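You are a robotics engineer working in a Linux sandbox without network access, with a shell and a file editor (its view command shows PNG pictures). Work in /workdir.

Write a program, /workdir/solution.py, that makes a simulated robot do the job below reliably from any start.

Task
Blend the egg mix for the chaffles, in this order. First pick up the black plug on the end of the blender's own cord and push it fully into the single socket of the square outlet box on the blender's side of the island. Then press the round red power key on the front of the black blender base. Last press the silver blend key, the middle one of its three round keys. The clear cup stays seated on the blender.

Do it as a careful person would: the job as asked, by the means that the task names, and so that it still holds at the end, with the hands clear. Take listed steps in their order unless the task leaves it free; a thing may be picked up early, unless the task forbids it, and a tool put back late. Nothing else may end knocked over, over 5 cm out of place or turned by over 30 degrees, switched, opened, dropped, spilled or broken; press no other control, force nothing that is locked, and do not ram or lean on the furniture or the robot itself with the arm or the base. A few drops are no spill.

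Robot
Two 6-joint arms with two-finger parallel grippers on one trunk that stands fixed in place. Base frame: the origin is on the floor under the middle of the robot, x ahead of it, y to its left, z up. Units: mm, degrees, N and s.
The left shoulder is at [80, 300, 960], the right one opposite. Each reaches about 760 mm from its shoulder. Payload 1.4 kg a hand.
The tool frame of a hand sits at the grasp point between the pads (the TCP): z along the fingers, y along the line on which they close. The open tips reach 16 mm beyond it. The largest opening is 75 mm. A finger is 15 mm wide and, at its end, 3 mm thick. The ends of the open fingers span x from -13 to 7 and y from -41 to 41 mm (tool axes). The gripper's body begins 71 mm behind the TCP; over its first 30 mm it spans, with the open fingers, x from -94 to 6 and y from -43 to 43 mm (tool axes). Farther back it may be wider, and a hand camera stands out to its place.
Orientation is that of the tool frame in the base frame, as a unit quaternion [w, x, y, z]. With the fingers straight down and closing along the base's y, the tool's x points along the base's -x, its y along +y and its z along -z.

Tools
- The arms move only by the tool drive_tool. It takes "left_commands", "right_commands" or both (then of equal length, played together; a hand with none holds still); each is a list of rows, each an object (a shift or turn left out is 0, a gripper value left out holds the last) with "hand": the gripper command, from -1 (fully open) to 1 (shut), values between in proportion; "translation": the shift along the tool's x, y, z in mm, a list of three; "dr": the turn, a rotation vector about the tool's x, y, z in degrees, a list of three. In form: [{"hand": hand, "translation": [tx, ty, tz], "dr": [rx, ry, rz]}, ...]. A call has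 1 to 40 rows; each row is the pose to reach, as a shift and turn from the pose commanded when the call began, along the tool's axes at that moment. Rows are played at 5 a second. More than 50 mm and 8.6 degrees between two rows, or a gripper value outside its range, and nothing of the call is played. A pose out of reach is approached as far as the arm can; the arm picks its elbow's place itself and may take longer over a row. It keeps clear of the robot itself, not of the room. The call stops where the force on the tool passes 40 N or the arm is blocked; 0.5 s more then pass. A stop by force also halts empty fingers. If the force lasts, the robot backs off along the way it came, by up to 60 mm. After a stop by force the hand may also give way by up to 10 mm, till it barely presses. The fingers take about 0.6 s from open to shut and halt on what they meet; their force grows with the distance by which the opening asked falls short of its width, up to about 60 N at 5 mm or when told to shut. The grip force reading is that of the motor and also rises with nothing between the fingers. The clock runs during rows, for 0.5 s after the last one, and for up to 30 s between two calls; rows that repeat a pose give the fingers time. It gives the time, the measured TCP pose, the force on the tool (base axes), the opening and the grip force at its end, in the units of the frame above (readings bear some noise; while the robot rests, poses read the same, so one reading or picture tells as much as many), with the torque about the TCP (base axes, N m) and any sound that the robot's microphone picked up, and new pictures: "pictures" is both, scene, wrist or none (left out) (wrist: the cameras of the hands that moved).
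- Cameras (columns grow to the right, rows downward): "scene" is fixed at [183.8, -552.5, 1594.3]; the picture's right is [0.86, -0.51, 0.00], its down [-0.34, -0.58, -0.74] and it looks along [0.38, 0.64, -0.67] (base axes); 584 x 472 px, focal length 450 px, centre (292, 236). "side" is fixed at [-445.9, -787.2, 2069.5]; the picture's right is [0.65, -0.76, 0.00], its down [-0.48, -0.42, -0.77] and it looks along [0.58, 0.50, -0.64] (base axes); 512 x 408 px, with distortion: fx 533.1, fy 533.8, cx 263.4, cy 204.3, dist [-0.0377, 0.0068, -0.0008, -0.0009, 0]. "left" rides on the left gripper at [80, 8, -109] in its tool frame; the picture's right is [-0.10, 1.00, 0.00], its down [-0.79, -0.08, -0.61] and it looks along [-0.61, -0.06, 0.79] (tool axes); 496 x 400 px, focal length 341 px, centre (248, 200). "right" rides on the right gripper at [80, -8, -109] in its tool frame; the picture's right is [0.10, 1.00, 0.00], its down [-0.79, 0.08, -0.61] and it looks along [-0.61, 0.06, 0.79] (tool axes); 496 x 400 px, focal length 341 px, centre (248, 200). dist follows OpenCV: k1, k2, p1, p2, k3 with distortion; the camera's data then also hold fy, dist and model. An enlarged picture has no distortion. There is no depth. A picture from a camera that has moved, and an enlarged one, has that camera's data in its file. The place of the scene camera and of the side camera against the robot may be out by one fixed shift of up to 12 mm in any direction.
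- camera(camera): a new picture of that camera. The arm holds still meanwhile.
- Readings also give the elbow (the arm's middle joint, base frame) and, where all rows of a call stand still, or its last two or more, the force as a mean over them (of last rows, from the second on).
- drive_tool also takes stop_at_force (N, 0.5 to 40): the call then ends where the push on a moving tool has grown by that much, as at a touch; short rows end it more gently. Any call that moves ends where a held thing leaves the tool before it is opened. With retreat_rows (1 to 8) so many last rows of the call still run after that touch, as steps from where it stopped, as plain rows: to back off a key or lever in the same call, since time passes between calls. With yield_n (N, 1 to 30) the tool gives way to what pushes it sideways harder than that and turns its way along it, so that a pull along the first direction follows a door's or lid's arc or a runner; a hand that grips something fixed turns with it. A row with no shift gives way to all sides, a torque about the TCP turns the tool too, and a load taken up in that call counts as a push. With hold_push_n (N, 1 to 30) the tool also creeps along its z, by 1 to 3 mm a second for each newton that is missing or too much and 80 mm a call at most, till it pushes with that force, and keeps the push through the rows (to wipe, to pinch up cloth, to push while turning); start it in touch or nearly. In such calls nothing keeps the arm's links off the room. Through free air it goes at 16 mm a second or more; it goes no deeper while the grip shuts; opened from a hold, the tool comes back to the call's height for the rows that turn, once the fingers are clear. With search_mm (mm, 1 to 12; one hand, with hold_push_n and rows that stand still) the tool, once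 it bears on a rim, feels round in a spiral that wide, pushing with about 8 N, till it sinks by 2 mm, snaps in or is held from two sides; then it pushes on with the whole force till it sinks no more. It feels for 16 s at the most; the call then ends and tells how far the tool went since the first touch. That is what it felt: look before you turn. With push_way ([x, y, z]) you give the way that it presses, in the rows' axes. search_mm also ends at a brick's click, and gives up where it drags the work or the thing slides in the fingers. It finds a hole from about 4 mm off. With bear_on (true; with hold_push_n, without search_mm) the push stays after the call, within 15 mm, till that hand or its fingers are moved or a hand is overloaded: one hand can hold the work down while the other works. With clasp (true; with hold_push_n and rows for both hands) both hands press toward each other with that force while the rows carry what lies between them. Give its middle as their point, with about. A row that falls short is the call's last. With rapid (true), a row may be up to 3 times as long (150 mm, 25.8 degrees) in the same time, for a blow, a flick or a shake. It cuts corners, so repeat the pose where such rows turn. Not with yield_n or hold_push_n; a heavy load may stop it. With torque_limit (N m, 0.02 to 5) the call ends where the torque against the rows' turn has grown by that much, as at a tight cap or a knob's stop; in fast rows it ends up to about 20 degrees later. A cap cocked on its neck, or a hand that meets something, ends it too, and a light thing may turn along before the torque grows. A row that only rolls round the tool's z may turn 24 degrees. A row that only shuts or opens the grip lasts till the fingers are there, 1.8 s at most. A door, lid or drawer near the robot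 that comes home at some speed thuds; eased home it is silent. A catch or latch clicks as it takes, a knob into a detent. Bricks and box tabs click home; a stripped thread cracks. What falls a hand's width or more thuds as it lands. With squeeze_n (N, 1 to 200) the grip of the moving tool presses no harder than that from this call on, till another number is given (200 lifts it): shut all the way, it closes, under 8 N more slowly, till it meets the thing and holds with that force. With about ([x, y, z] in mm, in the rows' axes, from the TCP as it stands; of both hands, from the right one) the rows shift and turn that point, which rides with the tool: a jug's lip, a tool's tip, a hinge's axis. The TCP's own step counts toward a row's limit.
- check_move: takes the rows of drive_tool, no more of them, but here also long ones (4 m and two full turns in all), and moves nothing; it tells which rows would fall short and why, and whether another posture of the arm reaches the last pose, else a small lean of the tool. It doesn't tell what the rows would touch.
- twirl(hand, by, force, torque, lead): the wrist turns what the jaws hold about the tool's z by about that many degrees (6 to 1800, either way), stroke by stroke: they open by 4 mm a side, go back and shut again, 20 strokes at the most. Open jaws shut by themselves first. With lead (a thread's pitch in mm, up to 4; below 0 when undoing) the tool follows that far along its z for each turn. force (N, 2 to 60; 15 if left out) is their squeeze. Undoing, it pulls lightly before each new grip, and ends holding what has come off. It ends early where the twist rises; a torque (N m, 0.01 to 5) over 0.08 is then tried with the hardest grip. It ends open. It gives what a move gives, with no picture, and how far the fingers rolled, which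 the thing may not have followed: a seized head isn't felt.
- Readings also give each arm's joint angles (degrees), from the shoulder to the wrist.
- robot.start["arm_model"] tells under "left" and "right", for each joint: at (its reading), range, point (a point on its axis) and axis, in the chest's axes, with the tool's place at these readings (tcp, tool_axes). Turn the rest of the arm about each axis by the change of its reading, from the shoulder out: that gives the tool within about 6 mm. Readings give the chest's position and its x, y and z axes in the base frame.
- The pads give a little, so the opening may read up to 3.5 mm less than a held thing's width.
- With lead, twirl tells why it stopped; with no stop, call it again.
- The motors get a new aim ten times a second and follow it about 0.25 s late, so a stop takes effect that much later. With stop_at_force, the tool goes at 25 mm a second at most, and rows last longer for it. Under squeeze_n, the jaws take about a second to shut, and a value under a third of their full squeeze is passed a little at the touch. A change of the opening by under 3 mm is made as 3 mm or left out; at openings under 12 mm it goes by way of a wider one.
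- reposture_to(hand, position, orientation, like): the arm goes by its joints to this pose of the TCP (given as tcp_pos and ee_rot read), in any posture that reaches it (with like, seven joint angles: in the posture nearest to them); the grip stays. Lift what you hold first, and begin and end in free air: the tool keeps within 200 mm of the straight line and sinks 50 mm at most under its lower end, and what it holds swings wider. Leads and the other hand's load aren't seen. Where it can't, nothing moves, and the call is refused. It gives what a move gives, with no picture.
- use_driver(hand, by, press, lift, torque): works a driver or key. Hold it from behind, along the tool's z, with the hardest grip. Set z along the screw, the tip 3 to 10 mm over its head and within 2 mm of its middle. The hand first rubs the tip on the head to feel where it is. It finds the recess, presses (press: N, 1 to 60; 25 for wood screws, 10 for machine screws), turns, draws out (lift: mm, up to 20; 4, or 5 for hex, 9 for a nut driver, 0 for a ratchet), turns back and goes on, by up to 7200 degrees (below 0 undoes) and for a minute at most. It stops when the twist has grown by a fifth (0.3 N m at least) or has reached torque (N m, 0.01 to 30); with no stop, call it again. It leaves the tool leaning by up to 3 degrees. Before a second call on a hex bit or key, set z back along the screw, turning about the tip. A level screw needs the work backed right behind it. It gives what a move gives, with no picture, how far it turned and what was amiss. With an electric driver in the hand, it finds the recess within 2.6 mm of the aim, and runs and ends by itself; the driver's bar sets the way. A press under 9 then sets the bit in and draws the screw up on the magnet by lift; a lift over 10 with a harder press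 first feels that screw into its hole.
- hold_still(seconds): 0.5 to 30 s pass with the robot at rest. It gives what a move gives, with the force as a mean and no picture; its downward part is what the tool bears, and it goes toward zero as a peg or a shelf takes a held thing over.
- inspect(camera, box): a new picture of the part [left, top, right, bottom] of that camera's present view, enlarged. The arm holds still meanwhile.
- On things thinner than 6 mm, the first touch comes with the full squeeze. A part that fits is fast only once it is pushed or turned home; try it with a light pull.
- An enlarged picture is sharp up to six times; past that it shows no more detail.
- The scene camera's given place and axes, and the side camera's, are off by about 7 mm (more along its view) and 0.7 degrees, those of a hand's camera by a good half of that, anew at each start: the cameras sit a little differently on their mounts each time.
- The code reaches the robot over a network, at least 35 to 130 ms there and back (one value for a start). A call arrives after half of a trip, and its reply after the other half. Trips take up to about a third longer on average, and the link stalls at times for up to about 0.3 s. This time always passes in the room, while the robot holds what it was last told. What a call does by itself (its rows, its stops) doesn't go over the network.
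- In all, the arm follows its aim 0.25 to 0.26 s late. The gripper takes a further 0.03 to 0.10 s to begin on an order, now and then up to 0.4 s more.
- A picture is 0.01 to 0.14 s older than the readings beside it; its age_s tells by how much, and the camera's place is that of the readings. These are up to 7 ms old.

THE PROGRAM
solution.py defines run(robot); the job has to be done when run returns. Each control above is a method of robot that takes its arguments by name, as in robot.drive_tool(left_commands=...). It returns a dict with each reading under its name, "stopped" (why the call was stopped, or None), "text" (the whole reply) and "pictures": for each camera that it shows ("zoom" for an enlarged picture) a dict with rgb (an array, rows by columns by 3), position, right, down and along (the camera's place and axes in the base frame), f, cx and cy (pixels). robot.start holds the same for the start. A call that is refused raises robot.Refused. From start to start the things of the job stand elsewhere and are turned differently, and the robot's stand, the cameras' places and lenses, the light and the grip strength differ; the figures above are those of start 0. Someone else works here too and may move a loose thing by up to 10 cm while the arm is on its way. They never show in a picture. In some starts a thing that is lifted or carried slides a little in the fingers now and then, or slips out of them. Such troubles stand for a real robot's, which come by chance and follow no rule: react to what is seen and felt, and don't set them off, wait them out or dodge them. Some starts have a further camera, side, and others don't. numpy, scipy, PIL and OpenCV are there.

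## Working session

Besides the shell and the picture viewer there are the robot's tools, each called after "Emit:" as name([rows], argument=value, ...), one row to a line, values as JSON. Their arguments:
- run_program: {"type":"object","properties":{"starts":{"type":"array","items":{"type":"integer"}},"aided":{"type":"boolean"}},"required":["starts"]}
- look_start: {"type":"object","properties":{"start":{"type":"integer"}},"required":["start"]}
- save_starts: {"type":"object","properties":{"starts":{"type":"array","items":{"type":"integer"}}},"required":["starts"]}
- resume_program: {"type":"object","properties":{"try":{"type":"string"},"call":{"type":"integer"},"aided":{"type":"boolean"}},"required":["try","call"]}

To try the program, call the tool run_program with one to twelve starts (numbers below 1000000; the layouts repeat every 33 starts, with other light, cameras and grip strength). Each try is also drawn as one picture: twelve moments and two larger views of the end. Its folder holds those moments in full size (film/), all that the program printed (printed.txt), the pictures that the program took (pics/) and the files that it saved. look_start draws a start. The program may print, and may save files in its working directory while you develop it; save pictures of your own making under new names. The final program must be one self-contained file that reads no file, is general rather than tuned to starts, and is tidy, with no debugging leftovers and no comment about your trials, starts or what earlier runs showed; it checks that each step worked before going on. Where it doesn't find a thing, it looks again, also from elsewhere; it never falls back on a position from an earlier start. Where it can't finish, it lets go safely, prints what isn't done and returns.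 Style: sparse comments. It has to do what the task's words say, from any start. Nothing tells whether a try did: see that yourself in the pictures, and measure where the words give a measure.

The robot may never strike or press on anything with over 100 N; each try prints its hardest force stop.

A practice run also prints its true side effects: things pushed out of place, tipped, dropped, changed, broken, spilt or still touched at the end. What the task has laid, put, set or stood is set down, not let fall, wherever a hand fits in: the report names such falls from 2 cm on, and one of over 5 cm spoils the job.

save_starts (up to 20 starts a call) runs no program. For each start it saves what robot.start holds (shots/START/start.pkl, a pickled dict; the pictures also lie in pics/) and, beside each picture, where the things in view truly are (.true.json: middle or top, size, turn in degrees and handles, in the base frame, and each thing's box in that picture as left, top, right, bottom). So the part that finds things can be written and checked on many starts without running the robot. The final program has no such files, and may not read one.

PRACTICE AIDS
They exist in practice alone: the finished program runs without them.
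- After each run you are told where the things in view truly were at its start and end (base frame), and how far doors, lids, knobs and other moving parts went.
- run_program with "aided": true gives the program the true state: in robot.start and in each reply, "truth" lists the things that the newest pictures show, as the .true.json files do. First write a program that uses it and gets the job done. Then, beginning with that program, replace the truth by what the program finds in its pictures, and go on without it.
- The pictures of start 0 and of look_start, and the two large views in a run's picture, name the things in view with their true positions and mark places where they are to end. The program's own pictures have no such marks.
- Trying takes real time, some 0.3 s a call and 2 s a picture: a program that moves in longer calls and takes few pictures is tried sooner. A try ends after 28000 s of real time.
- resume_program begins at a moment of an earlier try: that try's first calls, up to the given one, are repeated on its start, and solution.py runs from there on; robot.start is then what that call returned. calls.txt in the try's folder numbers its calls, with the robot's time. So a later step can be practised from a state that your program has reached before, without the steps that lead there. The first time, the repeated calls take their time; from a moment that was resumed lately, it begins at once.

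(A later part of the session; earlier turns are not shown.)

```bash
cd /workdir; cat src/f_job.py
```

```text
# ----------------------------------------------------------------- the job

HIGH = WORKTOP + 165


class Job(Planner):
    def __init__(self, robot):
        super().__init__(Arm(robot, 'left'), Arm(robot, 'right'))
        self.robot = robot  #DBG
        self.panel = self.last_seen = self.errors = None
        self.misses = collections.Counter()

    def other(self, arm):
        return self.right if arm is self.left else self.left

    # Getting about

    def travel(self, arm, goal, **options):
        """Go to a pose by a way above the things on the worktop."""
        ways = [goal]
        if norm((goal - arm.pose)[:2, 3]) > 40:
            ways[:0] = [arm.raised(T, HIGH) for T in (arm.pose, goal) if T[2, 3] < HIGH - 20]
        arm.move(*ways, step=45, turn=8, **options)

    def go_look(self, arm, at, azimuth, dip, distance):
        for T in arm.lookouts(at, azimuth, dip, distance):
            if T[2, 3] > HIGH - 40 and self.clearance(T) > 45:
                self.travel(arm, T, grip=OPEN)
                return True
        return False

    def park(self, arm):
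        side = np.sign(arm.points[0, 1])
        self.travel(arm, pose([380, side * 290, HIGH + 20], pointing(0, 35)))

    # Finding

    def survey(self):
        for arm in (self.left, self.right):
            x, y, _ = arm.pose[:3, 3]
            arm.move(pose([min(x - 20, 350), y, HIGH], pointing(0, 25)), step=45, grip=OPEN)
            arm.calibrated = arm.calibrated or arm.calibrate(arm.look())
        for y, azimuth in ((310, 0), (420, 15), (200, -15), (310, -25)):
            at = np.array([600, y, WORKTOP + PLATE_HEIGHT])
            if self.socket is None and self.go_look(self.left, at, azimuth, 38, 340):
                self.socket = find_socket(self.left)
        if self.socket is None:
            raise Failed('the socket was not found')
        self.find_blender()
        self.errors = self.left.error, self.right.error
        tr('survey', self)  #DBG

    def find_blender(self):
        lookouts = [([650, y, WORKTOP + KEY_HEIGHT], azimuth)
                    for y, azimuth in ((-110, 32), (-30, 45), (-200, 15), (-110, 50))]
        if self.panel is not None:
            lookouts.insert(0, (self.panel[:3, 3], heading(-self.panel[:3, 2]) - 10))
        for at, azimuth in lookouts:
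            panel = find_panel(self.right) if self.go_look(self.right, np.array(at), azimuth, 18, 330) else None
            if panel is not None:
                front = pose([*panel[:2, 3], WORKTOP], rot(Z * heading(panel[:3, 0])))
                self.panel, self.blender = panel, front @ pose(Y * BASE_BEHIND_KEYS)
                return
        raise Failed('the keys of the blender were not found')

    def search(self, at, ways):
        """Look for the plug near a place with both hands' cameras; gives (score, its pose, its cord)."""
        ahead = heading(self.blender[:3, 0])
        arms = [arm for arm, (turn, dip) in zip((self.left, self.right), ways)
                if self.go_look(arm, at, ahead + turn, dip, 340)]
        guesses = [guess for arm in arms for guess in plug_guesses(arm.zoom(at, 235), at, self.blender)]
        best = 0.0, None, None
        for score, guess in distinct(guesses, 35, 3):
            if score > 0.5 and best[0] < 1.2:
                views = [arm.zoom(apply(guess, PLUG.middle) + Z * 22, 175) for arm in arms]
                matches, plugs = match_plug(views, guess)
                cord, evidence = trace_cord(views, plugs)
                total = np.mean(matches) + evidence[:12].mean() - 0.15 * (len(views) < 2)
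                for v, T, m in zip(views, plugs, matches): tr(f'guess {score:.2f} {m:.2f} {total:.2f} x{cord[4, 0]:.0f}', self, T, v if total > 0.9 else None, pts=apply(T, cord))  #DBG
                if total > best[0]:
                    turn = HALF_TURN if cord[4, 0] < 0 else np.eye(4)
                    sure = np.argmax(np.cumsum(evidence - 0.27)) + 1
                    clearest = 0 if matches[0] > 0.62 else np.argmax(matches)
                    best = total, plugs[clearest] @ turn, apply(turn, cord[:sure])
        return best

    def find_plug(self):
        """Search the worktop beside the blender from one pair of lookouts after another."""
        beside, behind, before = apply(self.blender, [(-165, -10, 25), (-190, 140, 25), (-150, -120, 25)])
        usual, other, steep = ((15, 38), (92, 32)), ((-20, 30), (70, 42)), ((50, 38), (100, 40))
        searches = [(beside, usual), (beside, other), (behind, usual), (before, other), (beside, steep)]
        if self.last_seen is not None:
            searches.insert(0, (np.r_[self.last_seen[:2], beside[2]], usual))
        best = 0.0, None, None
        for at, ways in searches:
            best = better(best, self.search(at, ways))
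            if best[0] > 1.08:
                break
        self.park(self.right)
        if best[0] < 0.95:
            raise Failed('the plug was not found')
        _, plug, self.cord = best
        # A cord that comes back round the plug shows which way it is twisted.
        wrap = np.unwrap([0, *heading(self.cord[4:])], period=360)[-1]
        self.spin = self.spun(plug, Rotation.from_rotvec(-Z * np.clip(wrap, -140, 140), degrees=True).as_quat())
        return plug

    def fit_plug(self, arm, plug, span, trust, judge):
        """Fit the plug near a pose in a new picture; the other hand's fingers help if they hold it."""
        view = arm.zoom(apply(plug, PLUG.middle), 100 + span)
        other = self.other(arm)
        if other.held is None:
            holder, hand = arm, arm.pose
            found = follow(view, PLUG, plug, span, trust, judge=judge)
        else:
            holder = other
            fingers = [apply(inv(other.held), piece) for piece in finger_shape(other.width).pieces[::2]]
            hand = follow(view, Shape(PLUG.pieces + fingers, step=1.0), plug, span, trust)[1] @ inv(other.held)
            view.hiders.append((finger_shape(other.width, 1.5), hand))
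            found = follow(view, PLUG, hand @ other.held, 4, trust)
        if found[0] < 0.8 and holder.held is not None:
            found = better(found, locate(view, PLUG, hand @ swings(holder.held), 8, trust))
        elif found[0] < 0.75:
            spins = found[1] @ pose(R=rot(np.outer(range(-80, 81, 20), Z)))
            found = better(found, locate(view, PLUG, around(view, spins, (-10, 0, 10)), 8, trust, judge=judge), 0.1)
        if found[0] > 0.8 and holder is other:
            other.held = inv(hand) @ found[1]
        tr(f'see {arm.side} {quality(view, PLUG, found[1]):.2f} {likeness(view, PLUG, found[1]):.2f} off {offset(plug, found[1])}', self, found[1], view)  #DBG
        return found

    def see_plug(self, arm, plug, span, resting):
        """Find the plug near where it is expected; gives (score, pose)."""
        judge, good, least = (likeness, 0.66, 0.42) if resting else (quality, 0.75, 0.62)
        score, seen = self.fit_plug(arm, plug, span, (8, 5), judge)
        if score < good:
            score, seen = better((score, seen), self.fit_plug(arm, plug, 2.2 * span, (12, 10), judge), 0.05)
        if score < least:
            raise Missed('the plug went out of sight')
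        self.last_seen, self.spin = seen[:3, 3], self.spun(seen, self.spin)
        self.cord = (self.cord - NECK) @ plug[:3, :3].T @ seen[:3, :3] + NECK
        return score, seen

    # Holding the plug

    def close_in(self, arm, plug, grasp):
        """Bring the open fingers round the plug, looking again at each stage, and grip it."""
        resting = self.other(arm).held is None
        stages = (25, 38, 1, 1), (10, 14, 1, 1), (6, 0, 0.6, 1), (5, 0, 0.4, 1), (5, 0, 0.3, 1.3), (5, 0, 0.3, 1.8)
        for span, back, gain, leeway in stages:
            score, seen = self.see_plug(arm, plug, span, resting)
            # A camera tells the distance least well, so that is averaged over the looks.
            before, now = apply(np.array([plug, seen]) @ grasp, PAD)
            sight = unit(now - (arm.pose @ arm.mount)[:3, 3])
            plug = nudged(seen, sight * (sight @ (before - now)) * (1 - gain))
            if back and resting:
                lift = pose(Z * np.clip(WORKTOP - apply(plug, PLUG.corners)[:, 2].min(), -12, 12) * (score > 0.55))
                plug, arm.pose = lift @ plug, lift @ arm.pose
                grasp = self.grasp(plug, arm.pose)
            if back:
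                facing = arm.facing(plug @ grasp)
            goal = placed(facing, PAD, apply(plug @ grasp, PAD))
            if not back and (gap(goal, plug @ grasp)[1] > 28 or gap(goal, arm.pose)[0] > 28):
                raise Missed('the plug gives way before the fingers')
            if not resting and (arm.spare(goal) < -3 or self.clearance(goal, 48) < 18 or gap(goal, arm.pose)[1] > 28):
                dbg('   reach', arm.spare(goal), self.clearance(goal, 48), gap(goal, arm.pose))  #DBG
                self.agree(arm, plug)
                raise Missed('the plug is held out of reach')
            if resting and not self.seatable(inv(grasp), self.spin):
                leeway += 0.6
            miss = apply(inv(arm.pose) @ goal, PAD) - PAD
            dbg('   miss', miss, gap(goal, plug @ grasp)[1])  #DBG
            if (abs(miss) < leeway * np.array([2.5, 3.5, 2.5])).all():
                break
            arm.settle(backed(goal, back), 1.5 + back / 5, step=15, grip=opening(gape(grasp)))
        else:
            raise Missed('the plug gives way before the fingers')
        arm.grip(SHUT)
        tr(f'shut {arm.width}', self)  #DBG
        if abs(arm.width + 0.8 - girth(grasp)) > (5 if girth(grasp) < 15 else 2.2):
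            raise Missed('the fingers did not close squarely on the plug')
        held = inv(goal) @ plug
        across = held[:3, np.argmax(abs(held[1, :2]))] if girth(grasp) > 15 else Y
        square = rot(np.degrees(np.cross(across, Y * np.sign(across[1]))))
        arm.held = placed(square @ held[:3, :3], apply(grasp, PAD), PAD)

    def agree(self, arm, seen):
        """Correct the right hand's pose so that the seeing hand and the holding one place the plug alike."""
        holder = self.other(arm)
        apart = (holder.pose @ holder.held - seen)[:3, 3]
        self.right.pose = nudged(self.right.pose, apart if arm is self.right else -apart)

    def check_grip(self, arm):
        if arm.width < min(12, girth(inv(arm.held)) - 6):
            arm.held = None
            raise Missed('the plug slipped out of the fingers')

    def check_hold(self, arm):
        """See how the plug sits in the fingers now, unless the camera has it end on."""
        self.check_grip(arm)
        for span, trust in ((7, (5, 8)), (20, (10, 15))) if arm.sight(inv(arm.held)) > 0.45 else ():
            score, plug = self.fit_plug(arm, arm.pose @ arm.held, span, trust, quality)
            slide = apply(inv(arm.pose) @ plug @ inv(arm.held), PAD) - PAD
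            if score > 0.68 and abs(slide[1]) < 7 and norm(slide) < 22:
                arm.held = inv(arm.pose) @ plug
                dbg('   held', apply(inv(arm.held), PAD), slant(arm.held), arm.held[1, :3], 'twist', twist(self.spun(plug, self.spin)))  #DBG
                break
        plug = arm.pose @ arm.held
        self.last_seen, self.spin = plug[:3, 3], self.spun(plug, self.spin)

    def let_go(self, arm, back=75):
        arm.grip(opening(np.clip(arm.width + 24, 44, 75)))
        arm.held = None
        arm.move(arm.behind(arm.pose, back, 50), step=15)

    def put_down(self, arm):
        goal = self.laying(arm)
        self.travel(arm, nudged(goal, Z * 40))
        arm.settle(goal, 3, step=10)
        self.let_go(arm)
        self.park(arm)

    def pick(self):
        left = self.left
        left.error, self.right.error = self.errors
        plug = self.find_plug()
        grasp = self.grasp(plug)
        self.travel(left, first_look(plug, plug @ grasp))
        self.close_in(left, plug, grasp)
        left.settle(left.raised(left.pose, left.pose[2, 3] + 65), 8, step=15)
        self.check_hold(left)

    def offer(self, choice):
        """Hold the plug out to the right hand; gives the grasp for that hand."""
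        left = self.left
        # A plug that hangs by its cord swings as the hand turns, so each new plan keeps closer to the last.
        for inertia in (0, 0.6, 1.5, 3):
            plans = self.giving(self.spin, inertia) or self.giving(-self.spin, inertia)
            if not plans:
                break
            plug, pins, spin = plans[0 if inertia else choice % len(plans)]
            dbg('  give L', desc(plug @ inv(left.held)), 'R', desc(plug @ pins), 'cord', plug[:3, 2], 'hook', plug[:3, 0], 'pad', apply(pins, PAD)[2], len(plans))  #DBG
            goal, self.spin = plug @ inv(left.held), spin
            left.move(left.raised(left.pose, HIGH - 20), goal, step=25)
            left.settle(goal, 5)
            self.check_hold(left)
            if gap(plug, left.pose @ left.held)[1] < 15:
                return pins
        self.put_down(left)
        raise Missed('the plug cannot be handed over')

    def give(self):
        """Have the right hand take the plug by its pins, so that the left one can take a better hold."""
        left, right = self.left, self.right
        pins = self.offer(self.misses[self.give])
        plug = left.pose @ left.held
        self.travel(right, right.behind(plug @ pins @ STAND_OFF, 70), grip=OPEN)
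        right.move(plug @ pins @ STAND_OFF)
        self.close_in(right, plug, pins)
        self.agree(right, right.pose @ right.held)
        self.let_go(left, 120)
        self.check_hold(right)

    def take(self):
        """Take the plug back from the right hand."""
        left, right = self.left, self.right
        meetings, pins = self.meeting_poses(), inv(right.held)
        plans = self.taking(*meetings, pins, self.spin) or self.taking(*meetings, pins, -self.spin)
        if not plans:
            self.put_down(right)
            raise Missed('the plug cannot be taken back')
        _, plug, grasp = plans[self.misses[self.take] // 2 % len(plans)]
        dbg('  take L', desc(plug @ grasp), 'R', desc(plug @ inv(right.held)), 'cord', plug[:3, 2], 'hook', plug[:3, 0], apply(inv(self.blender), plug[:3, 3]).round(), girth(grasp))  #DBG
        right.settle(plug @ pins, 5, step=25)
        self.check_hold(right)
        plug = right.pose @ right.held
        left.move(left.behind(plug @ grasp @ STAND_OFF, 50), plug @ grasp @ STAND_OFF, grip=OPEN)
        self.close_in(left, plug, grasp)
        self.let_go(right, 120)
        self.park(right)
        self.check_hold(left)

    # Plugging in

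    def view_socket(self, arm, plug, span):
        """A picture of the plug at the socket, its camera's pose corrected by the socket; None if that isn't seen."""
        view = arm.zoom((self.socket[:3, 3] + plug[:3, 3]) / 2, 75 + 2 * span + plug[2, 3] - self.socket[2, 3])
        if arm is self.right:
            view.hiders += self.left.hiders(2.5)
        view.hiders.append((PLUG, plug))
        score, seen = follow(view, SOCKET, self.socket, span, (6, 2), 0.65)
        view.hiders.pop()
        tr(f'sock {arm.side} {score:.2f} {offset(self.socket, seen)}', self, None, view, [(SOCKET, seen)]) if span > 6 or score < 0.5 else 0  #DBG
        shift, turn = gap(arm.reading, self.socket @ inv(seen) @ arm.pose)
        if shift > 25 or turn > 9: dbg('   far', arm.side, shift, turn)  #DBG
        if score < (0.35 if gap(seen, self.socket)[0] < 7 else 0.48) or shift > 45 or turn > 13:
            return None
        view.shift(self.socket @ inv(seen))
        return view

    def see_over_socket(self, arms, span):
        """Find the held plug against the socket; gives the views that show both."""
        left = self.left
        self.check_grip(left)
        views, plugs = [], []
        for arm in arms:
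            edge_on = unit((arm.pose @ arm.mount - self.socket)[:3, 3])[2] < 0.1
            view = None if edge_on else self.view_socket(arm, left.pose @ left.held, 6 if views else span)
            if view is not None:
                arm.pose = view.frame @ inv(arm.mount)
                view.hiders = arm.hiders() + (left.hiders(2.5) if arm is not left else [])
                score, plug = follow(view, PLUG, left.pose @ left.held, 5 if arm is left else span, (3, 4), 0.65)
                if score <= 0.55: tr(f'both lost {score:.2f}', self, plug, view, [(PLUG, plug), (SOCKET, self.socket)])  #DBG
                if score > 0.55:
                    if arm is not left:
                        left.pose = nudged(left.pose, apply(plug, WAIST) - apply(left.pose @ left.held, WAIST))
                    left.held = inv(left.pose) @ plug
                    views.append(view)
                    plugs.append(plug)
        if len(views) > 1:
            left.held = inv(left.pose) @ fit(views, PLUG, plugs[1], (4, 4), [(0.2, 0.3)] * 2, plugs, (0.7, 0.4, 0.2))[0]
        for v in views: tr(f'both {quality(v, PLUG, left.pose @ left.held):.2f}', self, left.pose @ left.held, v, [(PLUG, left.pose @ left.held), (SOCKET, self.socket)])  #DBG
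        self.last_seen = (left.pose @ left.held)[:3, 3]
        return views

    def creep(self, goal, gain):
        """Move the plug toward a goal with every joint coming from one side, so that friction acts alike each time."""
        arm = self.left
        plug = arm.pose @ arm.held
        change = offset(plug, goal) * gain
        aim = nudged(plug, change[:3], change[3:]) @ inv(plug) @ arm.command
        joints = arm.solve(aim)[0] + np.outer((1, 1, 0.75, 0.5, 0.25, 0.1, 0, 0), [2, -2.5, -2.5, 3, 3, 3])
        arm.play(list(arm.forward(joints)[0]))

    def carry(self):
        """Bring the plug over the socket; gives the hands whose cameras see it.

        It goes high, which draws the cord onto the worktop, and past the socket, which draws a loop out of it.
        """
        left = self.left
        seated = self.seat @ inv(left.held)
        halfway, past = nudged(seated, apply(self.blender, [(120, -50, 0), (-55, -15, 0)]) - self.blender[:3, 3])
        left.move(left.raised(left.pose, WORKTOP + 215), left.raised(halfway, WORKTOP + 225),
                  left.raised(past, WORKTOP + 250), left.raised(self.hovering(), WORKTOP + 138), step=30)
        left.settle(self.hovering(), 6, step=10)
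        return [self.right, left] if self.watch_socket(heading(seated[:3, 2]) + 105) else [left]

    def hovering(self):
        """The left hand's pose for a first look at the socket; it stands back where no other camera can help."""
        over = nudged(self.seat, Z * 38) @ inv(self.left.held)
        azimuth = heading(over[:3, 2])
        return nudged(over, level(azimuth) * -30) if azimuth > 0 else over

    def watch_socket(self, azimuth):
        """Set the right hand's camera to show the socket from a side; gives whether it does."""
        arm = self.right
        arm.error = self.errors[1]
        for turn in (0, -15) if azimuth < 90 else ():
            if self.go_look(arm, self.socket[:3, 3] + Z * 20, azimuth + turn, 22, 370):
                view = arm.zoom(self.socket[:3, 3], 190)
                score, seen = locate(view, SOCKET, around(view, panned(view, self.socket), (-12, 0, 12)), 20, (6, 2))
                tr(f'sock right {score:.2f} {offset(self.socket, seen)}', self, None, view, [(SOCKET, seen)])  #DBG
                if score > 0.48:
                    arm.pose = self.socket @ inv(seen) @ arm.pose
                    return True
        return False

    def line_up(self, arms, seat):
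        """Bring the pins just over the slots; gives the views that show them there."""
        left = self.left
        for step, gain in enumerate((1, 1, 1, 0.8, 0.7, 0.6, 0.6, 0.6, 0.6, 0.6)):
            views = self.see_over_socket(arms, 6 if step else 16)
            if not views:
                left.settle(self.hovering(), 4, step=10)
                views = self.see_over_socket(arms, 32)
            if not views:
                break
            plug, goal = left.pose @ left.held, nudged(seat, Z * (23 if step else 32))
            miss, leeway = apply(plug, PIN_TIPS) - apply(goal, PIN_TIPS), max(1, step / 5)
            if step and norm(miss[:2]) < 1.1 * leeway and abs(miss[2]) < 3.5 and gap(plug, goal)[1] < 2 * leeway:
                return views
            self.creep(goal, gain)
            if (left.pose @ left.held - goal)[2, 3] > 6:
                self.creep(goal, gain)
        left.settle(nudged(left.pose, Z * 30), 8, step=10)
        left.error = self.errors[0]
        self.check_hold(left)
        raise Missed('the plug cannot be lined up with the socket')

    def push(self, start, depths, forces, turns=0):
        """Push the plug down from a command; gives how high over its seat it then stands."""
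        left = self.left
        tips = apply(start @ left.held, PIN_TIPS)
        left.play([left.pushing(placed(rot(Z * turn), tips, tips - Z * depth) @ start, -Z * force, tips - Z * depth)
                   for depth, force, turn in np.broadcast(depths, forces, turns)])
        tr('entered', self, left.pose @ left.held) if np.max(forces) < 10 else 0  #DBG
        return (left.pose @ left.held - self.seat)[2, 3]

    def enter(self, arms):
        """Slip the pins into the slots under a light push; gives the command for the plug's full depth."""
        left, sight = self.left, X
        for along in (0, 0, 2, -2, 4, -4, 6, -6):
            # What a camera tells least well is the distance along its line of sight.
            sight = level(heading(self.line_up(arms, nudged(self.seat, sight * along))[-1].frame[:3, 2]))
            start, height = left.command, (left.pose @ left.held - self.seat)[2, 3]
            out = self.push(start, depths=[1, 3, 5, 6.5, 8, 9, 10, 11.5, 13, 14, 15, 14, 14],
                            forces=[0, 0, 0, 0, 0, 1, 2, 3, 5, 6, 7, 2, 2])
            if out > 13:
                # Pins that catch in the mouths of the slots slip in when the plug is wiggled.
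                out = self.push(start, height - 9, [4] + [6] * 10 + [2, 2], [0, 0, 2, 3, 0, -3, -2, 2, 3, -2, 0, 0, 0])
            if out < 13:
                return nudged(start, -Z * (height - 2))
            left.play(between(left.command, nudged(start, Z * 8), 10, 3))
        raise Missed('the pins did not find the slots')

    def standing_out(self, arms):
        """How far the plug, with its pins in the slots, stands out of the socket; nan if it isn't seen well."""
        best = 0.62, np.nan
        for view in filter(None, (self.view_socket(arm, nudged(self.seat, Z * 3), 8) for arm in arms)):
            view.hiders.append((SOCKET, self.socket))
            for up in (0, 3, 6, 10):
                plug = fit([view], PLUG, nudged(self.seat, Z * up), (0.4, 0.4, 3, 1, 1, 1), blur=(1, 0.6, 0.3))[0]
                best = max(best, (quality(view, PLUG, plug), (plug - self.seat)[2, 3]))
            tr(f'both out {best[0]:.2f} {best[1]:.1f}', self, plug, view, [(PLUG, plug), (SOCKET, self.socket)])  #DBG
            if best[0] > 0.7:
                break
        return best[1]

    def insert(self):
        left = self.left
        arms = self.carry()
        home = self.enter(arms)
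        left.heard = ''
        for force, rows in ((29, 7), (33, 3), (37, 3), (40, 3)):
            rise = np.r_[np.linspace(4, 13, 5), np.linspace(15, force, rows)]
            self.push(home, 0, np.r_[rise, force, np.linspace(force, 1, 10), 1])
            # Let go between pushes, so that a plug held askew can right itself in the slots.
            left.grip(opening(left.width + 12))
            out = self.standing_out(arms)
            dbg('pushed', force, left.heard, out)  #DBG
            if (out < 0.7 and force > 29) or ('snap' in left.heard and not out > 2.5):
                return self.let_go(left)
            left.settle(nudged(self.seat, Z * np.nan_to_num(out, nan=5)) @ inv(left.held), 1.5)
            left.grip(SHUT)
            self.check_grip(left)
        left.settle(nudged(left.pose, Z * 45), 8, step=8)
        self.check_hold(left)
        raise Missed('the plug did not go home')

    def plug_in(self):
        left, right = self.left, self.right
        doubtful = False
        for _ in range(24):
            if right.held is not None:
                step = self.take
            elif left.held is None:
                step = self.pick
            else:
                step = self.give if doubtful or not self.seatable(left.held, self.spin) else self.insert
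            try:
                step()
                if step == self.insert:
                    return self.park(left)
                doubtful = False
            except Missed as why:
                dbg('MISSED', why)  #DBG
                self.misses[step] += 1
                # A hold that has failed twice at the socket is changed.
                doubtful = doubtful or (step == self.insert and self.misses[step] % 2 == 0)
                self.clear_hands()
                if self.misses[step] == 7:
                    raise Failed(f'the plug is not in the socket: {why}')
        raise Failed('the plug is not in the socket')

    def clear_hands(self):
        """Draw the empty hands back."""
        for arm in (self.right, self.left):
            plug_near = self.last_seen is not None and norm(arm.pose[:3, 3] - self.last_seen) < 110
            if arm.held is None and (plug_near or arm.pose[2, 3] < HIGH - 20):
                self.let_go(arm, 100)
        if self.right.held is None:
            self.park(self.right)

    def give_up(self):
        self.clear_hands()
        for arm in (self.right, self.left):
            if arm.held is not None:
                self.put_down(arm)

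    # The keys

    def see_panel(self):
        """Correct the right hand's pose by the keys, and read the display; None if they aren't there."""
        arm = self.right
        for span in (12, 30):
            view = arm.zoom(apply(self.panel, Y * 12), 120 + span)
            score, seen = follow(view, PANEL, self.panel, span, (8, 3))
            tr(f'panel {score:.2f} {offset(self.panel, seen)} {apply(inv(seen) @ arm.pose, FINGERTIP)}', self, None, view if score < 0.7 else None, [(PANEL, seen)])  #DBG
            if score > 0.7:
                arm.pose = self.panel @ inv(seen) @ arm.pose
                return read_display(view, seen)

    def touching(self, key):
        """The right hand's pose with its tips on a key."""
        turn, tilt = combinations((0, -10, 10, -20, -30), (66, 60, 72, 54))
        hands = placed(pointing(heading(-self.panel[:3, 2]) + turn, tilt), FINGERTIP, apply(self.panel, KEYS[key]))
        spare = self.right.spare(backed(hands, -20), backed(hands, 60))
        return hands[np.argmax(np.minimum(spare, 10) - 0.2 * abs(turn) - 0.2 * abs(tilt - 66))]

    def display(self):
        """Come to rest before the keys and read the display."""
        for _ in range(3):
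            rest = backed(self.touching('power'), 75)
            if gap(self.right.pose, rest)[0] > 12:
                self.right.move(rest, grip=SHUT)
            lit = self.see_panel()
            if lit is not None:
                return lit
            self.find_blender()
        raise Failed('the keys went out of sight')

    def tap(self, key, force):
        arm, touch = self.right, self.touching(key)
        arm.move(backed(touch, 30), grip=SHUT)
        for _ in range(4):
            if self.see_panel() is None:
                return
            if norm(apply(inv(backed(touch, 10)) @ arm.pose, FINGERTIP) - FINGERTIP) < 2.5:
                break
            arm.settle(backed(touch, 10))
        start, way = arm.command, touch[:3, 2]
        bottom = backed(start, (arm.pose - touch)[:3, 3] @ way - 2)
        forces = np.r_[1:force, [force] * 4, force - 2:0:-2]
        push = [arm.pushing(bottom, way * f, apply(touch, FINGERTIP)) for f in forces]
        arm.heard = ''  #DBG
        # A sudden push or release makes the soft arm bounce on the key, which then switches twice.
        away = between(bottom, start, 4, 5) + [backed(start, 15), backed(start, 50)]
        arm.play(between(start, bottom, 4, 5) + push + away)
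        tr(f'press {force} {arm.heard}', self)  #DBG

    def press(self, key, wanted):
        """Tap a key, gently at first, till the display shows that it took."""
        self.display()
        for force in (9, 9, 10, 11, 13, 15):
            self.tap(key, force)
            if self.display() == wanted:
                return
        raise Failed(f'the blender did not answer its {key} key')


def run(robot):
    job = Job(robot)
    try:
        job.survey()
        job.plug_in()
        job.find_blender()
        job.press('power', READY)
        job.press('blend', RUNNING)
        job.park(job.right)
    except (Failed, robot.Refused) as why:
        print('Not done:', why)
        dbg('FAILED', why)  #DBG
        job.give_up()
```

```bash
cd /workdir; cat src/d_arm.py; cat dev/exp.py; cat solution.py; cat dev/x3.py 2>/dev/null; ls dev
```

```text
# -------------------------------------------------------------------- arms

JOINTS = [0, 1, 3, 4, 5, 6]
STIFFNESS = np.array([80, 80, 80, 10, 10, 10.0])     # N m per radian
JOINT_MARGINS = [[0, 0], [0, 0], [18, 0], [4, -4], [4, -4], [0, 0]]
LEAST_BEND = 27       # of the elbow, which is straight at 14 degrees
OPEN, SHUT = -1.0, 1.0


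class Failed(Exception):
    """The job cannot go on."""


class Missed(Failed):
    """The plug is not where or as it should be; another go may help."""


def between(A, B, step, turn):
    d = offset(A, B)
    count = max(1, int(np.ceil(max(norm(d[:3]) / step, norm(d[3:]) / turn))))
    return [nudged(A, d[:3] * i / count, d[3:] * i / count) for i in range(1, count + 1)]


def opening(width):
    return 1 - width / 37.5


class Arm:
    """One arm and its camera. pose is the reading, corrected by what the camera has seen."""

    def __init__(self, robot, side):
        self.robot, self.side = robot, side
        model, chest = robot.start['arm_model'][side], np.array(robot.start['chest position'])
        self.rest, self.range, self.points, self.axes = (
            np.array(model[k], float)[JOINTS] for k in ('at', 'range', 'point', 'axis'))
        self.points, self.axes = self.points + chest, unit(self.axes)
        self.home = pose(model['tcp'] + chest, Rotation.from_matrix(np.transpose(model['tool_axes'])).as_matrix())
        self.error = np.zeros(6)    # the shift and turn from the reading to the true pose
        self.held = None            # the plug's pose in this hand
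        self.heard = ''
        self.read(robot.start)
        self.aim = self.reading
        picture = robot.start['pictures'][side]
        self.size = np.array(picture['rgb'].shape[1::-1])
        self.f = picture['f']
        self.mount = self.given_mount = inv(self.reading) @ frame_of(picture)
        self.calibrated = self.calibrate(View(picture))

    def corrected(self, T, sign=1):
        return nudged(T, sign * self.error[:3], sign * self.error[3:])

    @property
    def pose(self):
        return self.corrected(self.reading)

    @pose.setter
    def pose(self, T):
        self.error = offset(self.reading, T)

    @property
    def command(self):
        return self.corrected(self.aim)

    def read(self, reply):
        w, *xyz = reply[self.side + '_ee_rot']
        self.reading = pose(reply[self.side + '_tcp_pos'], Rotation.from_quat([*xyz, w]).as_matrix())
        self.joints = np.array(reply[self.side + '_joint angles'])[JOINTS]
        self.width = reply[self.side + '_grip_width']
        self.heard += reply.get('heard') or ''

    def calibrate(self, view):
        """Find how the camera sits on its mount from the fingers that it shows."""
        fingers, view.hiders = finger_shape(self.width), []
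        score, hand = locate(view, fingers, around(view, self.pose, (-12, -6, 0, 6, 12)), 12, (4, 0.1), 3)
        if score > 0.7:
            self.mount = inv(hand) @ view.frame
        dbg('calib', self.side, score, offset(self.pose, hand))  #DBG
        return score > 0.7

    def correct(self, seen, true, sigma):
        """Correct the reading so that a thing seen at one pose comes to lie at its true one."""
        J = np.eye(6)
        J[:3, 3:] = np.radians(np.cross(np.eye(3), seen[:3, 3] - self.pose[:3, 3])).T
        usual = np.array([3, 3, 6, 3, 3, 3.0])
        A = np.vstack([J / np.array(sigma)[:, None], np.diag(1 / usual)])
        d = np.linalg.lstsq(A, np.r_[offset(seen, true) / sigma, np.zeros(6)], rcond=None)[0]
        change = nudged(self.pose, d[:3], d[3:]) @ inv(self.pose)
        self.pose = change @ self.pose
        return change

    def forward(self, joints):
        """The tool's pose and its Jacobian (mm and degrees per degree)."""
        turns = rot((joints - self.rest)[..., None] * self.axes)
        steps = pose(self.points - (turns @ self.points[..., None])[..., 0], turns)
        links = np.stack(list(itertools.accumulate(np.moveaxis(steps, -3, 0), np.matmul)), -3)
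        T = self.corrected(links[..., -1, :, :] @ self.home)
        points, axes = ((links[..., :3, :3] @ v[..., None])[..., 0] for v in (self.points, self.axes))
        levers = T[..., None, :3, 3] - points - links[..., :3, 3]
        return T, np.concatenate([np.radians(np.cross(axes, levers)), axes], -1).swapaxes(-1, -2)

    def solve(self, goals):
        """Joint angles for one pose or many, and by how many degrees they keep off their limits."""
        (foot, shoulder, elbow, wrist, knuckle, hand), (swivel, pitch, _, _, yaw, roll) = self.points, self.axes
        centre = hand + roll * ((knuckle - hand) @ roll)      # where the last two axes cross
        upper, lower = elbow - shoulder, wrist - elbow
        moved = self.corrected(goals, -1) @ inv(self.home)
        first = angle_about(swivel, centre - foot, apply(moved, centre) - foot)
        moved = placed(about(swivel, -first), foot, foot) @ moved
        R = moved[..., :3, :3]
        pitched = angle_about(pitch, roll, R @ roll)
        span = apply(moved, centre) - about(pitch, pitched) @ (centre - wrist) - shoulder
        bend = ((span ** 2).sum(-1) - upper @ upper - lower @ lower) / (2 * norm(upper) * norm(lower))
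        third = arccos(bend) - angle_about(pitch, upper, lower)
        second = angle_about(pitch, upper + about(pitch, third) @ lower, span)
        fifth = (arccos(R @ roll @ pitch) - arccos(roll @ pitch)) * np.sign(np.cross(pitch, roll) @ yaw)
        sixth = angle_about(roll, pitch @ R, pitch)
        wanted = self.rest + np.stack([first, second, third, pitched - second - third, fifth, sixth], -1)
        joints, (low, high) = np.clip(wanted, *self.range.T), (self.range + JOINT_MARGINS).T
        reached = (joints == wanted).all(-1) & (bend < 1)
        return joints, np.where(reached, np.minimum(joints - low, high - joints).min(-1), -100)

    def spare(self, *goals):
        """By how many degrees the joints keep off their limits at all these poses."""
        return np.min([self.solve(T)[1] for T in goals], 0)

    def sight(self, grasp):
        """1 where the camera sees the plug from its side at this pose in the plug's frame, 0 where from an end."""
        return norm(unit(apply(grasp, self.mount[:3, 3]) - PLUG.middle)[..., :2], axis=-1)

    def frames(self, T, point):
        """Whether a point is in the camera's picture with the hand at T."""
        seen = apply(inv(T @ self.mount), point)
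        return (abs(seen[..., :2]) * self.f < 0.45 * self.size * seen[..., 2:]).all(-1)

    def raised(self, T, height):
        """A pose in reach over T, as near to a height as can be; the hand may turn a little for it."""
        rises = np.linspace(0, max(0, height - T[2, 3]), 9)
        rise, pitch, yaw = combinations(rises, (0, 8, 16, 24), (0, -15, 15, -30, 30))
        pitched = nudged(T, turn=np.outer(pitch, unit(np.cross(T[:3, 2], Z))))
        poses = nudged(pitched, np.outer(rise, Z), np.outer(yaw, Z))
        return poses[np.argmax(rise - 1.5 * pitch - 1.5 * abs(yaw) - 1e3 * (self.solve(poses)[1] < 4))]

    def behind(self, T, most, least=0):
        """The pose in reach that lies farthest back from T."""
        ways = [backed(T, distance) for distance in range(most, least - 1, -10)]
        return next((way for way in ways if self.spare(way) > 6), ways[-1])

    def facing(self, T):
        """The axes of T, turned a little toward the hand's present ones if that brings T into reach."""
        R = rot(np.outer((0, 4, 8, 12, 16), unit(offset(T, self.pose)[3:]))) @ T[:3, :3]
        return R[np.argmax(self.spare(placed(R, PAD, apply(T, PAD))) > 1)]

    def path(self, A, B, step, turn):
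        """Poses from A to B: straight where the arm can follow, else nearer to the way that its joints take."""
        line = np.array(between(A, B, step, turn))
        start, *arc = self.forward(np.linspace(*self.solve(np.array([A, B]))[0], len(line) + 1))[0]
        if max(gap(start, A)[0], gap(arc[-1], B)[0]) > 25:
            return list(line)
        arc, ways = np.array(arc), [line] if gap(A, B)[1] < 45 else []
        ways += [pose((line + part * (arc - line))[:, :3, 3], arc[:, :3, :3]) for part in (0, 0.3, 0.6, 1)]
        way = next((way for way in ways if self.solve(way)[1].min() > -3), ways[0])
        return [*way[:-1], B]

    def bent(self, poses):
        """The poses, drawn in where they would straighten the elbow: past straight it locks against its stop."""
        joints = self.solve(poses)[0]
        lack = np.maximum(0, LEAST_BEND - joints[:, 2])
        drawn_in = self.forward(joints + np.outer(lack, [0, -0.5, 1, -0.5, 0, 0]))[0]
        return np.where(lack[:, None, None] > 0, drawn_in, poses)

    def play(self, poses, grip=None, **options):
        """Drive through commanded poses."""
        poses = list(self.corrected(self.bent(np.array(poses)), -1))
        while poses:
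            poses = [T for A, B in zip([self.aim] + poses, poses) for T in between(A, B, 48, 8.3)]
            aims, poses = poses[:40], poses[40:]
            rows = [dict(translation=T[:3, 3].tolist(), dr=turn_of(T).tolist()) for T in inv(self.aim) @ aims]
            if grip is not None:
                rows[0]['hand'] = grip
            reply = self.robot.drive_tool(**{self.side + '_commands': rows}, **options)
            self.read(reply)
            self.aim = aims[-1]
            if 'out of reach' in reply['text']: dbg('SHORT', self.side, sys._getframe(2).f_code.co_name, sys._getframe(3).f_code.co_name, offset(self.reading, aims[-1]), self.joints, self.solve(self.corrected(np.array(aims)))[1].round().astype(int).tolist(), [l[50:] for l in reply['text'].splitlines() if 'out of reach' in l])  #DBG
            elif gap(self.reading, aims[-1])[0] > 24 and not reply['stopped']: dbg('LAG', self.side, offset(self.reading, aims[-1]), self.joints)  #DBG
            if reply['stopped']: dbg('STOP', self.side, reply['stopped'])  #DBG
            # After a stop, or short of a pose out of reach, the next rows count from where the arm has got to.
            if reply['stopped'] or 'out of reach' in reply['text']:
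                self.aim = self.reading
                break

    def move(self, *goals, step=35, turn=7, **options):
        """Go by the poses, making up for the way the hand now lags behind its command."""
        lag = offset(self.pose, self.command)
        poses = [T for A, B in zip((self.pose, *goals), goals) for T in self.path(A, B, step, turn)]
        # The links trail their motors: after a brisk move the hand comes to rest later than its readings do.
        swing = np.ptp(self.solve(np.array([self.pose, *poses][-3:]))[0], axis=0).max()
        poses += poses[-1:] * (2 + min(5, int(swing / 2)))
        self.play([nudged(T, lag[:3], lag[3:]) for T in poses], **options)

    def settle(self, goal, within=2.0, **options):
        for _ in range(3):
            self.move(goal, **options)
            if gap(self.pose, goal)[0] < within:
                break

    def grip(self, command):
        self.play([self.command] * 3, command)

    def pushing(self, T, force, at):
        """The pose to command so that the soft arm stands at T while the point `at` pushes with force."""
        joints = self.solve(T)[0]
        here, J = self.forward(joints)
        torque = (np.degrees(J[:3]).T @ force + J[3:].T @ np.cross(at - T[:3, 3], force)) / 1000
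        return self.forward(joints + np.degrees(torque / STIFFNESS))[0] @ inv(here) @ T

    def hiders(self, margin=1.0):
        return [(finger_shape(self.width, margin), self.pose), (PALM, self.pose)]

    def view(self, picture):
        self.reading = frame_of(picture) @ inv(self.given_mount)
        return View(picture, self.pose @ self.mount, self.hiders())

    def look(self, box=None):
        if box is None:
            return self.view(self.robot.camera(camera=self.side)['pictures'][self.side])
        return self.view(self.robot.inspect(camera=self.side, box=[int(round(n)) for n in box])['pictures']['zoom'])

    def zoom(self, at, size):
        """An enlarged picture about a place, size mm high."""
        x, y, z = apply(inv(self.pose @ self.mount), at)
        z = max(z, 30)
        half = np.clip(size * self.f / z / self.size[1], 1 / 6, 1) * self.size / 2
        middle = np.clip(np.array([x, y]) * self.f / z + self.size / 2, half, self.size - half)
        return self.look(np.r_[middle - half, middle + half])

    def lookouts(self, at, azimuth, dip, distance):
        """Poses in reach that show a place clear of the fingers, the nearest to the wish first."""
        changes = itertools.product((0, -10, 10, -20, 20), (0, -5, -10, -15), (0, 30, 60, 100, 150))
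        for turn, flatter, farther in sorted(changes, key=lambda c: abs(c[0]) / 7 - c[1] / 5 + c[2] / 40):
            eye = at - rot(Z * (azimuth + turn)) @ rot(Y * (dip + flatter)) @ X * (distance + farther)
            R = pointing(azimuth + turn, 66 - dip - flatter)
            T = pose(eye - R @ self.mount[:3, 3], R)
            if self.solve(T)[1] > 3:
                yield T
if name=='peak':
    for g in (20,25,29,33,37,41):
        job.push(start,0,np.linspace(4,g,int(g/4.5)+1)); show(g)
        if last.get('heard'): break
        job.push(start,0,np.linspace(g if not last['stopped'] else 2,1,6)); print('   back',last['stopped'],last.get('heard'),left.reading[2,3]); true(g)
import sys; sys.path.insert(0,'/workdir/dev')
from x3 import run
from core import *
import core
def body(robot):
    jobs=open('/workdir/dev/queue.txt').read().split(); open('/workdir/dev/queue.txt','w').write(' '.join(jobs[1:]))
    name,N=jobs[0].split(':')
    job=resumed(robot,int(N)); left=job.left
    last={}
    f0=robot.r.drive_tool
    def true(tag):
        robot.camera(camera='right'); t=robot.truth['blender plug']; print(name,tag,t['centre'],t['yaw'],t['tilt'],left.reading[:3,3].round(1),flush=True); return t
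    rd=left.read
    def read(r): last.update(r); rd(r)
    left.read=read
    def show(tag): print(tag,'F',last['left_wrist_force'],'lag',offset(left.reading,left.aim).round(),'dq',(left.solve(left.aim)[0]-left.joints).round(),'z',left.reading[2,3],last['stopped'],last.get('heard'),flush=True)
    t=true('start')
    plug=pose(np.array(t['centre'])-Z*14.5,rot(Z*t['yaw'])); left.held=inv(left.pose)@plug
    job.socket=pose([*t['centre'][:2],959],rot(Z*-45)); job.blender=pose([t['centre'][0]+115,t['centre'][1]-352,914],rot(Z*-41))
    start=nudged(left.command,-Z*7)
    exec(open('/workdir/dev/exp.py').read(),{**globals(),**locals()})
    true('end')
def run(robot): core.main(robot,body)
__pycache__
build.py
cord0.py
cord1.py
core.py
data.py
devsol.py
ds.py
e1.py
e2.py
e3.py
e4.py
e5.py
e6.py
ed.py
ends.py
err.py
exp.py
fake.py
findplug.py
fingfit.py
grid.py
keyrect.py
keys.py
keys2.py
keys3.py
kin.py
lib.py
mont.py
one.sh
p1.py
p2.py
p3.py
pf.pkl
plugfit.py
pp.py
prep.py
prep2.py
queue.txt
rec.py
sf.pkl
sh.py
sm.sh
sockfit.py
solution_v1.py
solution_v2_built.py
src_v1
src_v2
src_v3
src_v4
src_v5
src_v6
stiff.py
summ.py
survey.pkl
t1.py
t10.py
t11.py
t12.py
t13.py
t14.py
t15.py
t16.py
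t17.py
t2.py
t20.py
t21.py
t22.py
t23.py
t3.py
t30.py
t31.py
t32.py
t33.py
t34.py
t4.py
t40.py
t41.py
t5.py
t6.py
t7.py
t8.py
t9.py
tune.py
unused.py
x1.py
x2.py
x3.py
```

```bash
cd /workdir; cat dev/core.py; cat dev/devsol.py; for r in 053 054 055; do echo == $r; cat runs/${r}_start376/printed.txt | cut -c1-260; done
```

```text
import glob as _g, time as _t
_t0=_t.time()
def dbg(*a):
    import numpy as np
    print(*[round(float(x),2) if isinstance(x,(float,np.floating)) else x for x in a],file=DBGF,flush=True)
import sys; DBGF=sys.stdout
for _f in sorted(_g.glob('/workdir/src/*.py')): exec(compile(open(_f).read(),_f,'exec'))
np.set_printoptions(precision=1,suppress=True,linewidth=200)
import json,pickle
def pic(f):
    p=json.load(open(f[:-3]+'json')); p={k:np.array(v) for k,v in p.items()}; p['rgb']=cv2.imread(f)[:,:,::-1].copy(); return p
def draw(v,items,k=1,gamma=.7,crop=None):
    im=(255*(v.rgb[:,:,::-1]/255.)**gamma).astype(np.uint8)
    if k!=1: im=cv2.resize(im,None,fx=k,fy=k,interpolation=cv2.INTER_CUBIC if k>1 else cv2.INTER_AREA)
    im=np.ascontiguousarray(im)
    for (sh,T),c in zip(items,[(0,255,0),(0,0,255),(255,255,0),(255,0,255),(0,255,255)]*9):
        P=apply(T,sh.outline(apply(inv(T),v.eye))[0]); s=v.shows(P) if not any(sh is h[0] for h in v.hiders) else np.ones(len(P),bool)
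        for u in (v.project(P[s])+.5)*k-.5: cv2.circle(im,(int(round(u[0])),int(round(u[1]))),0 if k<2 else 1,c,-1)
    if crop:
        sh,T=items[0]; u=(v.project(apply(T,sh.middle))+.5)*k
        im=cv2.getRectSubPix(im,crop,(float(round(u[0]))+.5,float(round(u[1]))+.5))
    return im
def slim(v): return dict(rgb=v.rgb,f=v.f,cx=v.centre[0]+.5,cy=v.centre[1]+.5,frame=v.frame,hand=v.hiders[0][1] if v.hiders else None)
def fat(p,w=75): return View(p,p['frame'],[(finger_shape(w,1),p['hand']),(PALM,p['hand'])] if p['hand'] is not None else [])
KEPT=[]; SHOTS=[]
def keep(tag,view,**k): KEPT.append(dict(tag=tag,view=slim(view),width=75,truth=dict(ROBOT.truth),**k))
def tr(tag,job,plug=None,view=None,items=None,pts=None):
    T=job.robot.truth; t=T.get('blender plug'); s=''
    if tag=='survey' and t:
        s=f"S {job.socket[:2,3]-T['socket']['centre'][:2]} {heading(job.socket[:3,0]):.1f} K {job.panel[:2,3]-T['blend key']['handles'][0][:2]} {heading(job.panel[:3,0]):.1f}"
    elif tag.startswith(('press','after')) and t: s=str([T[k]['now'] for k in('power key','blend key','pulse key') if k in T])
    elif tag.startswith(('panel','sock')): pass
    else:
        if plug is not None:
            c=apply(plug,Z*14.5); s=f"at {c} yaw {heading(plug[:3,0]):.0f} tilt {np.degrees(np.arccos(plug[2,2])):.0f}"
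            if tag.startswith(('both','entered')): s=f"rel {apply(inv(job.socket),plug[:3,3])} yaw {heading(plug[:3,0])-heading(job.socket[:3,0]):.1f} lean {np.degrees(job.socket[:3,:3].T@plug[:3,2])[:2]}"
        if t:
            c=np.array(t['centre'])
            if tag.startswith(('both','entered')): c=rot(Z*45)@(c-T['socket']['centre']-Z*25.5)
            s+=f" | true {c} {t['yaw']} {t['tilt']}"
            if tag.startswith('see'):
                a=job.left if 'left' in tag else job.right
                s+=f" ERR {apply(plug,Z*14.5)-c} RAW {apply(a.reading@inv(a.pose)@plug,Z*14.5)-c} {desc(a.reading)}"
    dbg(f'{job.robot.clock:.0f}s',f'#{len(SHOTS)}' if view is not None else '',tag,s)
    if view is not None:
        im=draw(view,items or [(PLUG,plug)],k=.62)
        for u in ([] if pts is None else view.project(pts)*.62): cv2.circle(im,tuple(u.round().astype(int)),1,(0,255,255),-1)
        im=im[::-1,::-1].copy(); cv2.putText(im,f'{len(SHOTS)} {tag[:24]}',(2,12),0,.42,(0,255,255),1); SHOTS.append(im)
        KEPT.append(dict(tag=tag,view=slim(view),plug=plug,items=[T_ for _,T_ in items or []],truth=dict(T),width=(job.left.width,job.right.width)))
def main(robot,body=None):
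    global DBGF,ROBOT
    from rec import Rec
    from grid import grid
    DBGF=open('dbg.txt','w'); ROBOT=Rec(robot)
    try: (body or run)(ROBOT)
    finally:
        if SHOTS: grid(SHOTS[:48],'shots.png',6)
        pickle.dump(KEPT,open('kept.pkl','wb'))
        dbg('cpu',_t.process_time(),'real',_t.time()-_t0,'heard',ROBOT.heard)
def desc(T):
    az=heading(T[:3,2]); tilt=np.degrees(np.arccos(-T[2,2])); return np.array([az,tilt,turn_of(pointing(az,tilt).T@T[:3,:3])[2]]).round()
def resumed(robot,n):
    """a Job for a resumed try of start n"""
    now=robot.start; robot.start=pickle.load(open(f'/workdir/shots/{n}/start.pkl','rb'))
    job=Job(robot)
    for a in (job.left,job.right): a.read(now); a.aim=a.reading
    return job
import sys; sys.path.insert(0,'/workdir/dev')
import core
run=core.main
== 053
== 054
steps start [660.0, 314.0, 986.0] 134.0 2 [655.3 318.6 995.6]
10 F [4.4, 1.3, 14.0] lag [-28.   2. -71.   1.  14.   2.] dq [ 0.  4.  2.  8.  4. -0.] z 986.2 None None
16 F [-0.6, -0.8, 1.4] lag [ 0.  0.  0.  0. -0.  0.] dq [ 0.  0. -0.  0.  0.  0.] z 990.8 stopped in row 4 (left hand): the arm was blocked; the commanded pose is now the measured one None
steps end [660.0, 314.0, 980.0] 135.0 2 [655.4 320.4 990.8]
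== 055
peak start [660.0, 314.0, 986.0] 134.0 2 [655.3 318.6 995.6]
20 F [-5.7, -2.1, 0.2] lag [ 0.  0.  0. -0.  0. -0.] dq [ 0.  0. -0.  0.  0. -0.] z 988.9 stopped in row 5 (left hand): the arm was blocked; the commanded pose is now the measured one None
   back None None 988.6
peak 20 [660.0, 314.0, 979.0] 134.0 1 [655.7 319.8 988.6]
25 F [-10.8, -4.8, -2.8] lag [ 0.  0.  0.  0. -0.  0.] dq [-0.  0. -0.  0. -0. -0.] z 984.1 stopped in row 6 (left hand): the arm was blocked; the commanded pose is now the measured one snap
peak end [660.0, 314.0, 974.0] 135.0 1 [655.4 320.5 984.1]cat: runs/053_start376/printed.txt: No such file or directory
```

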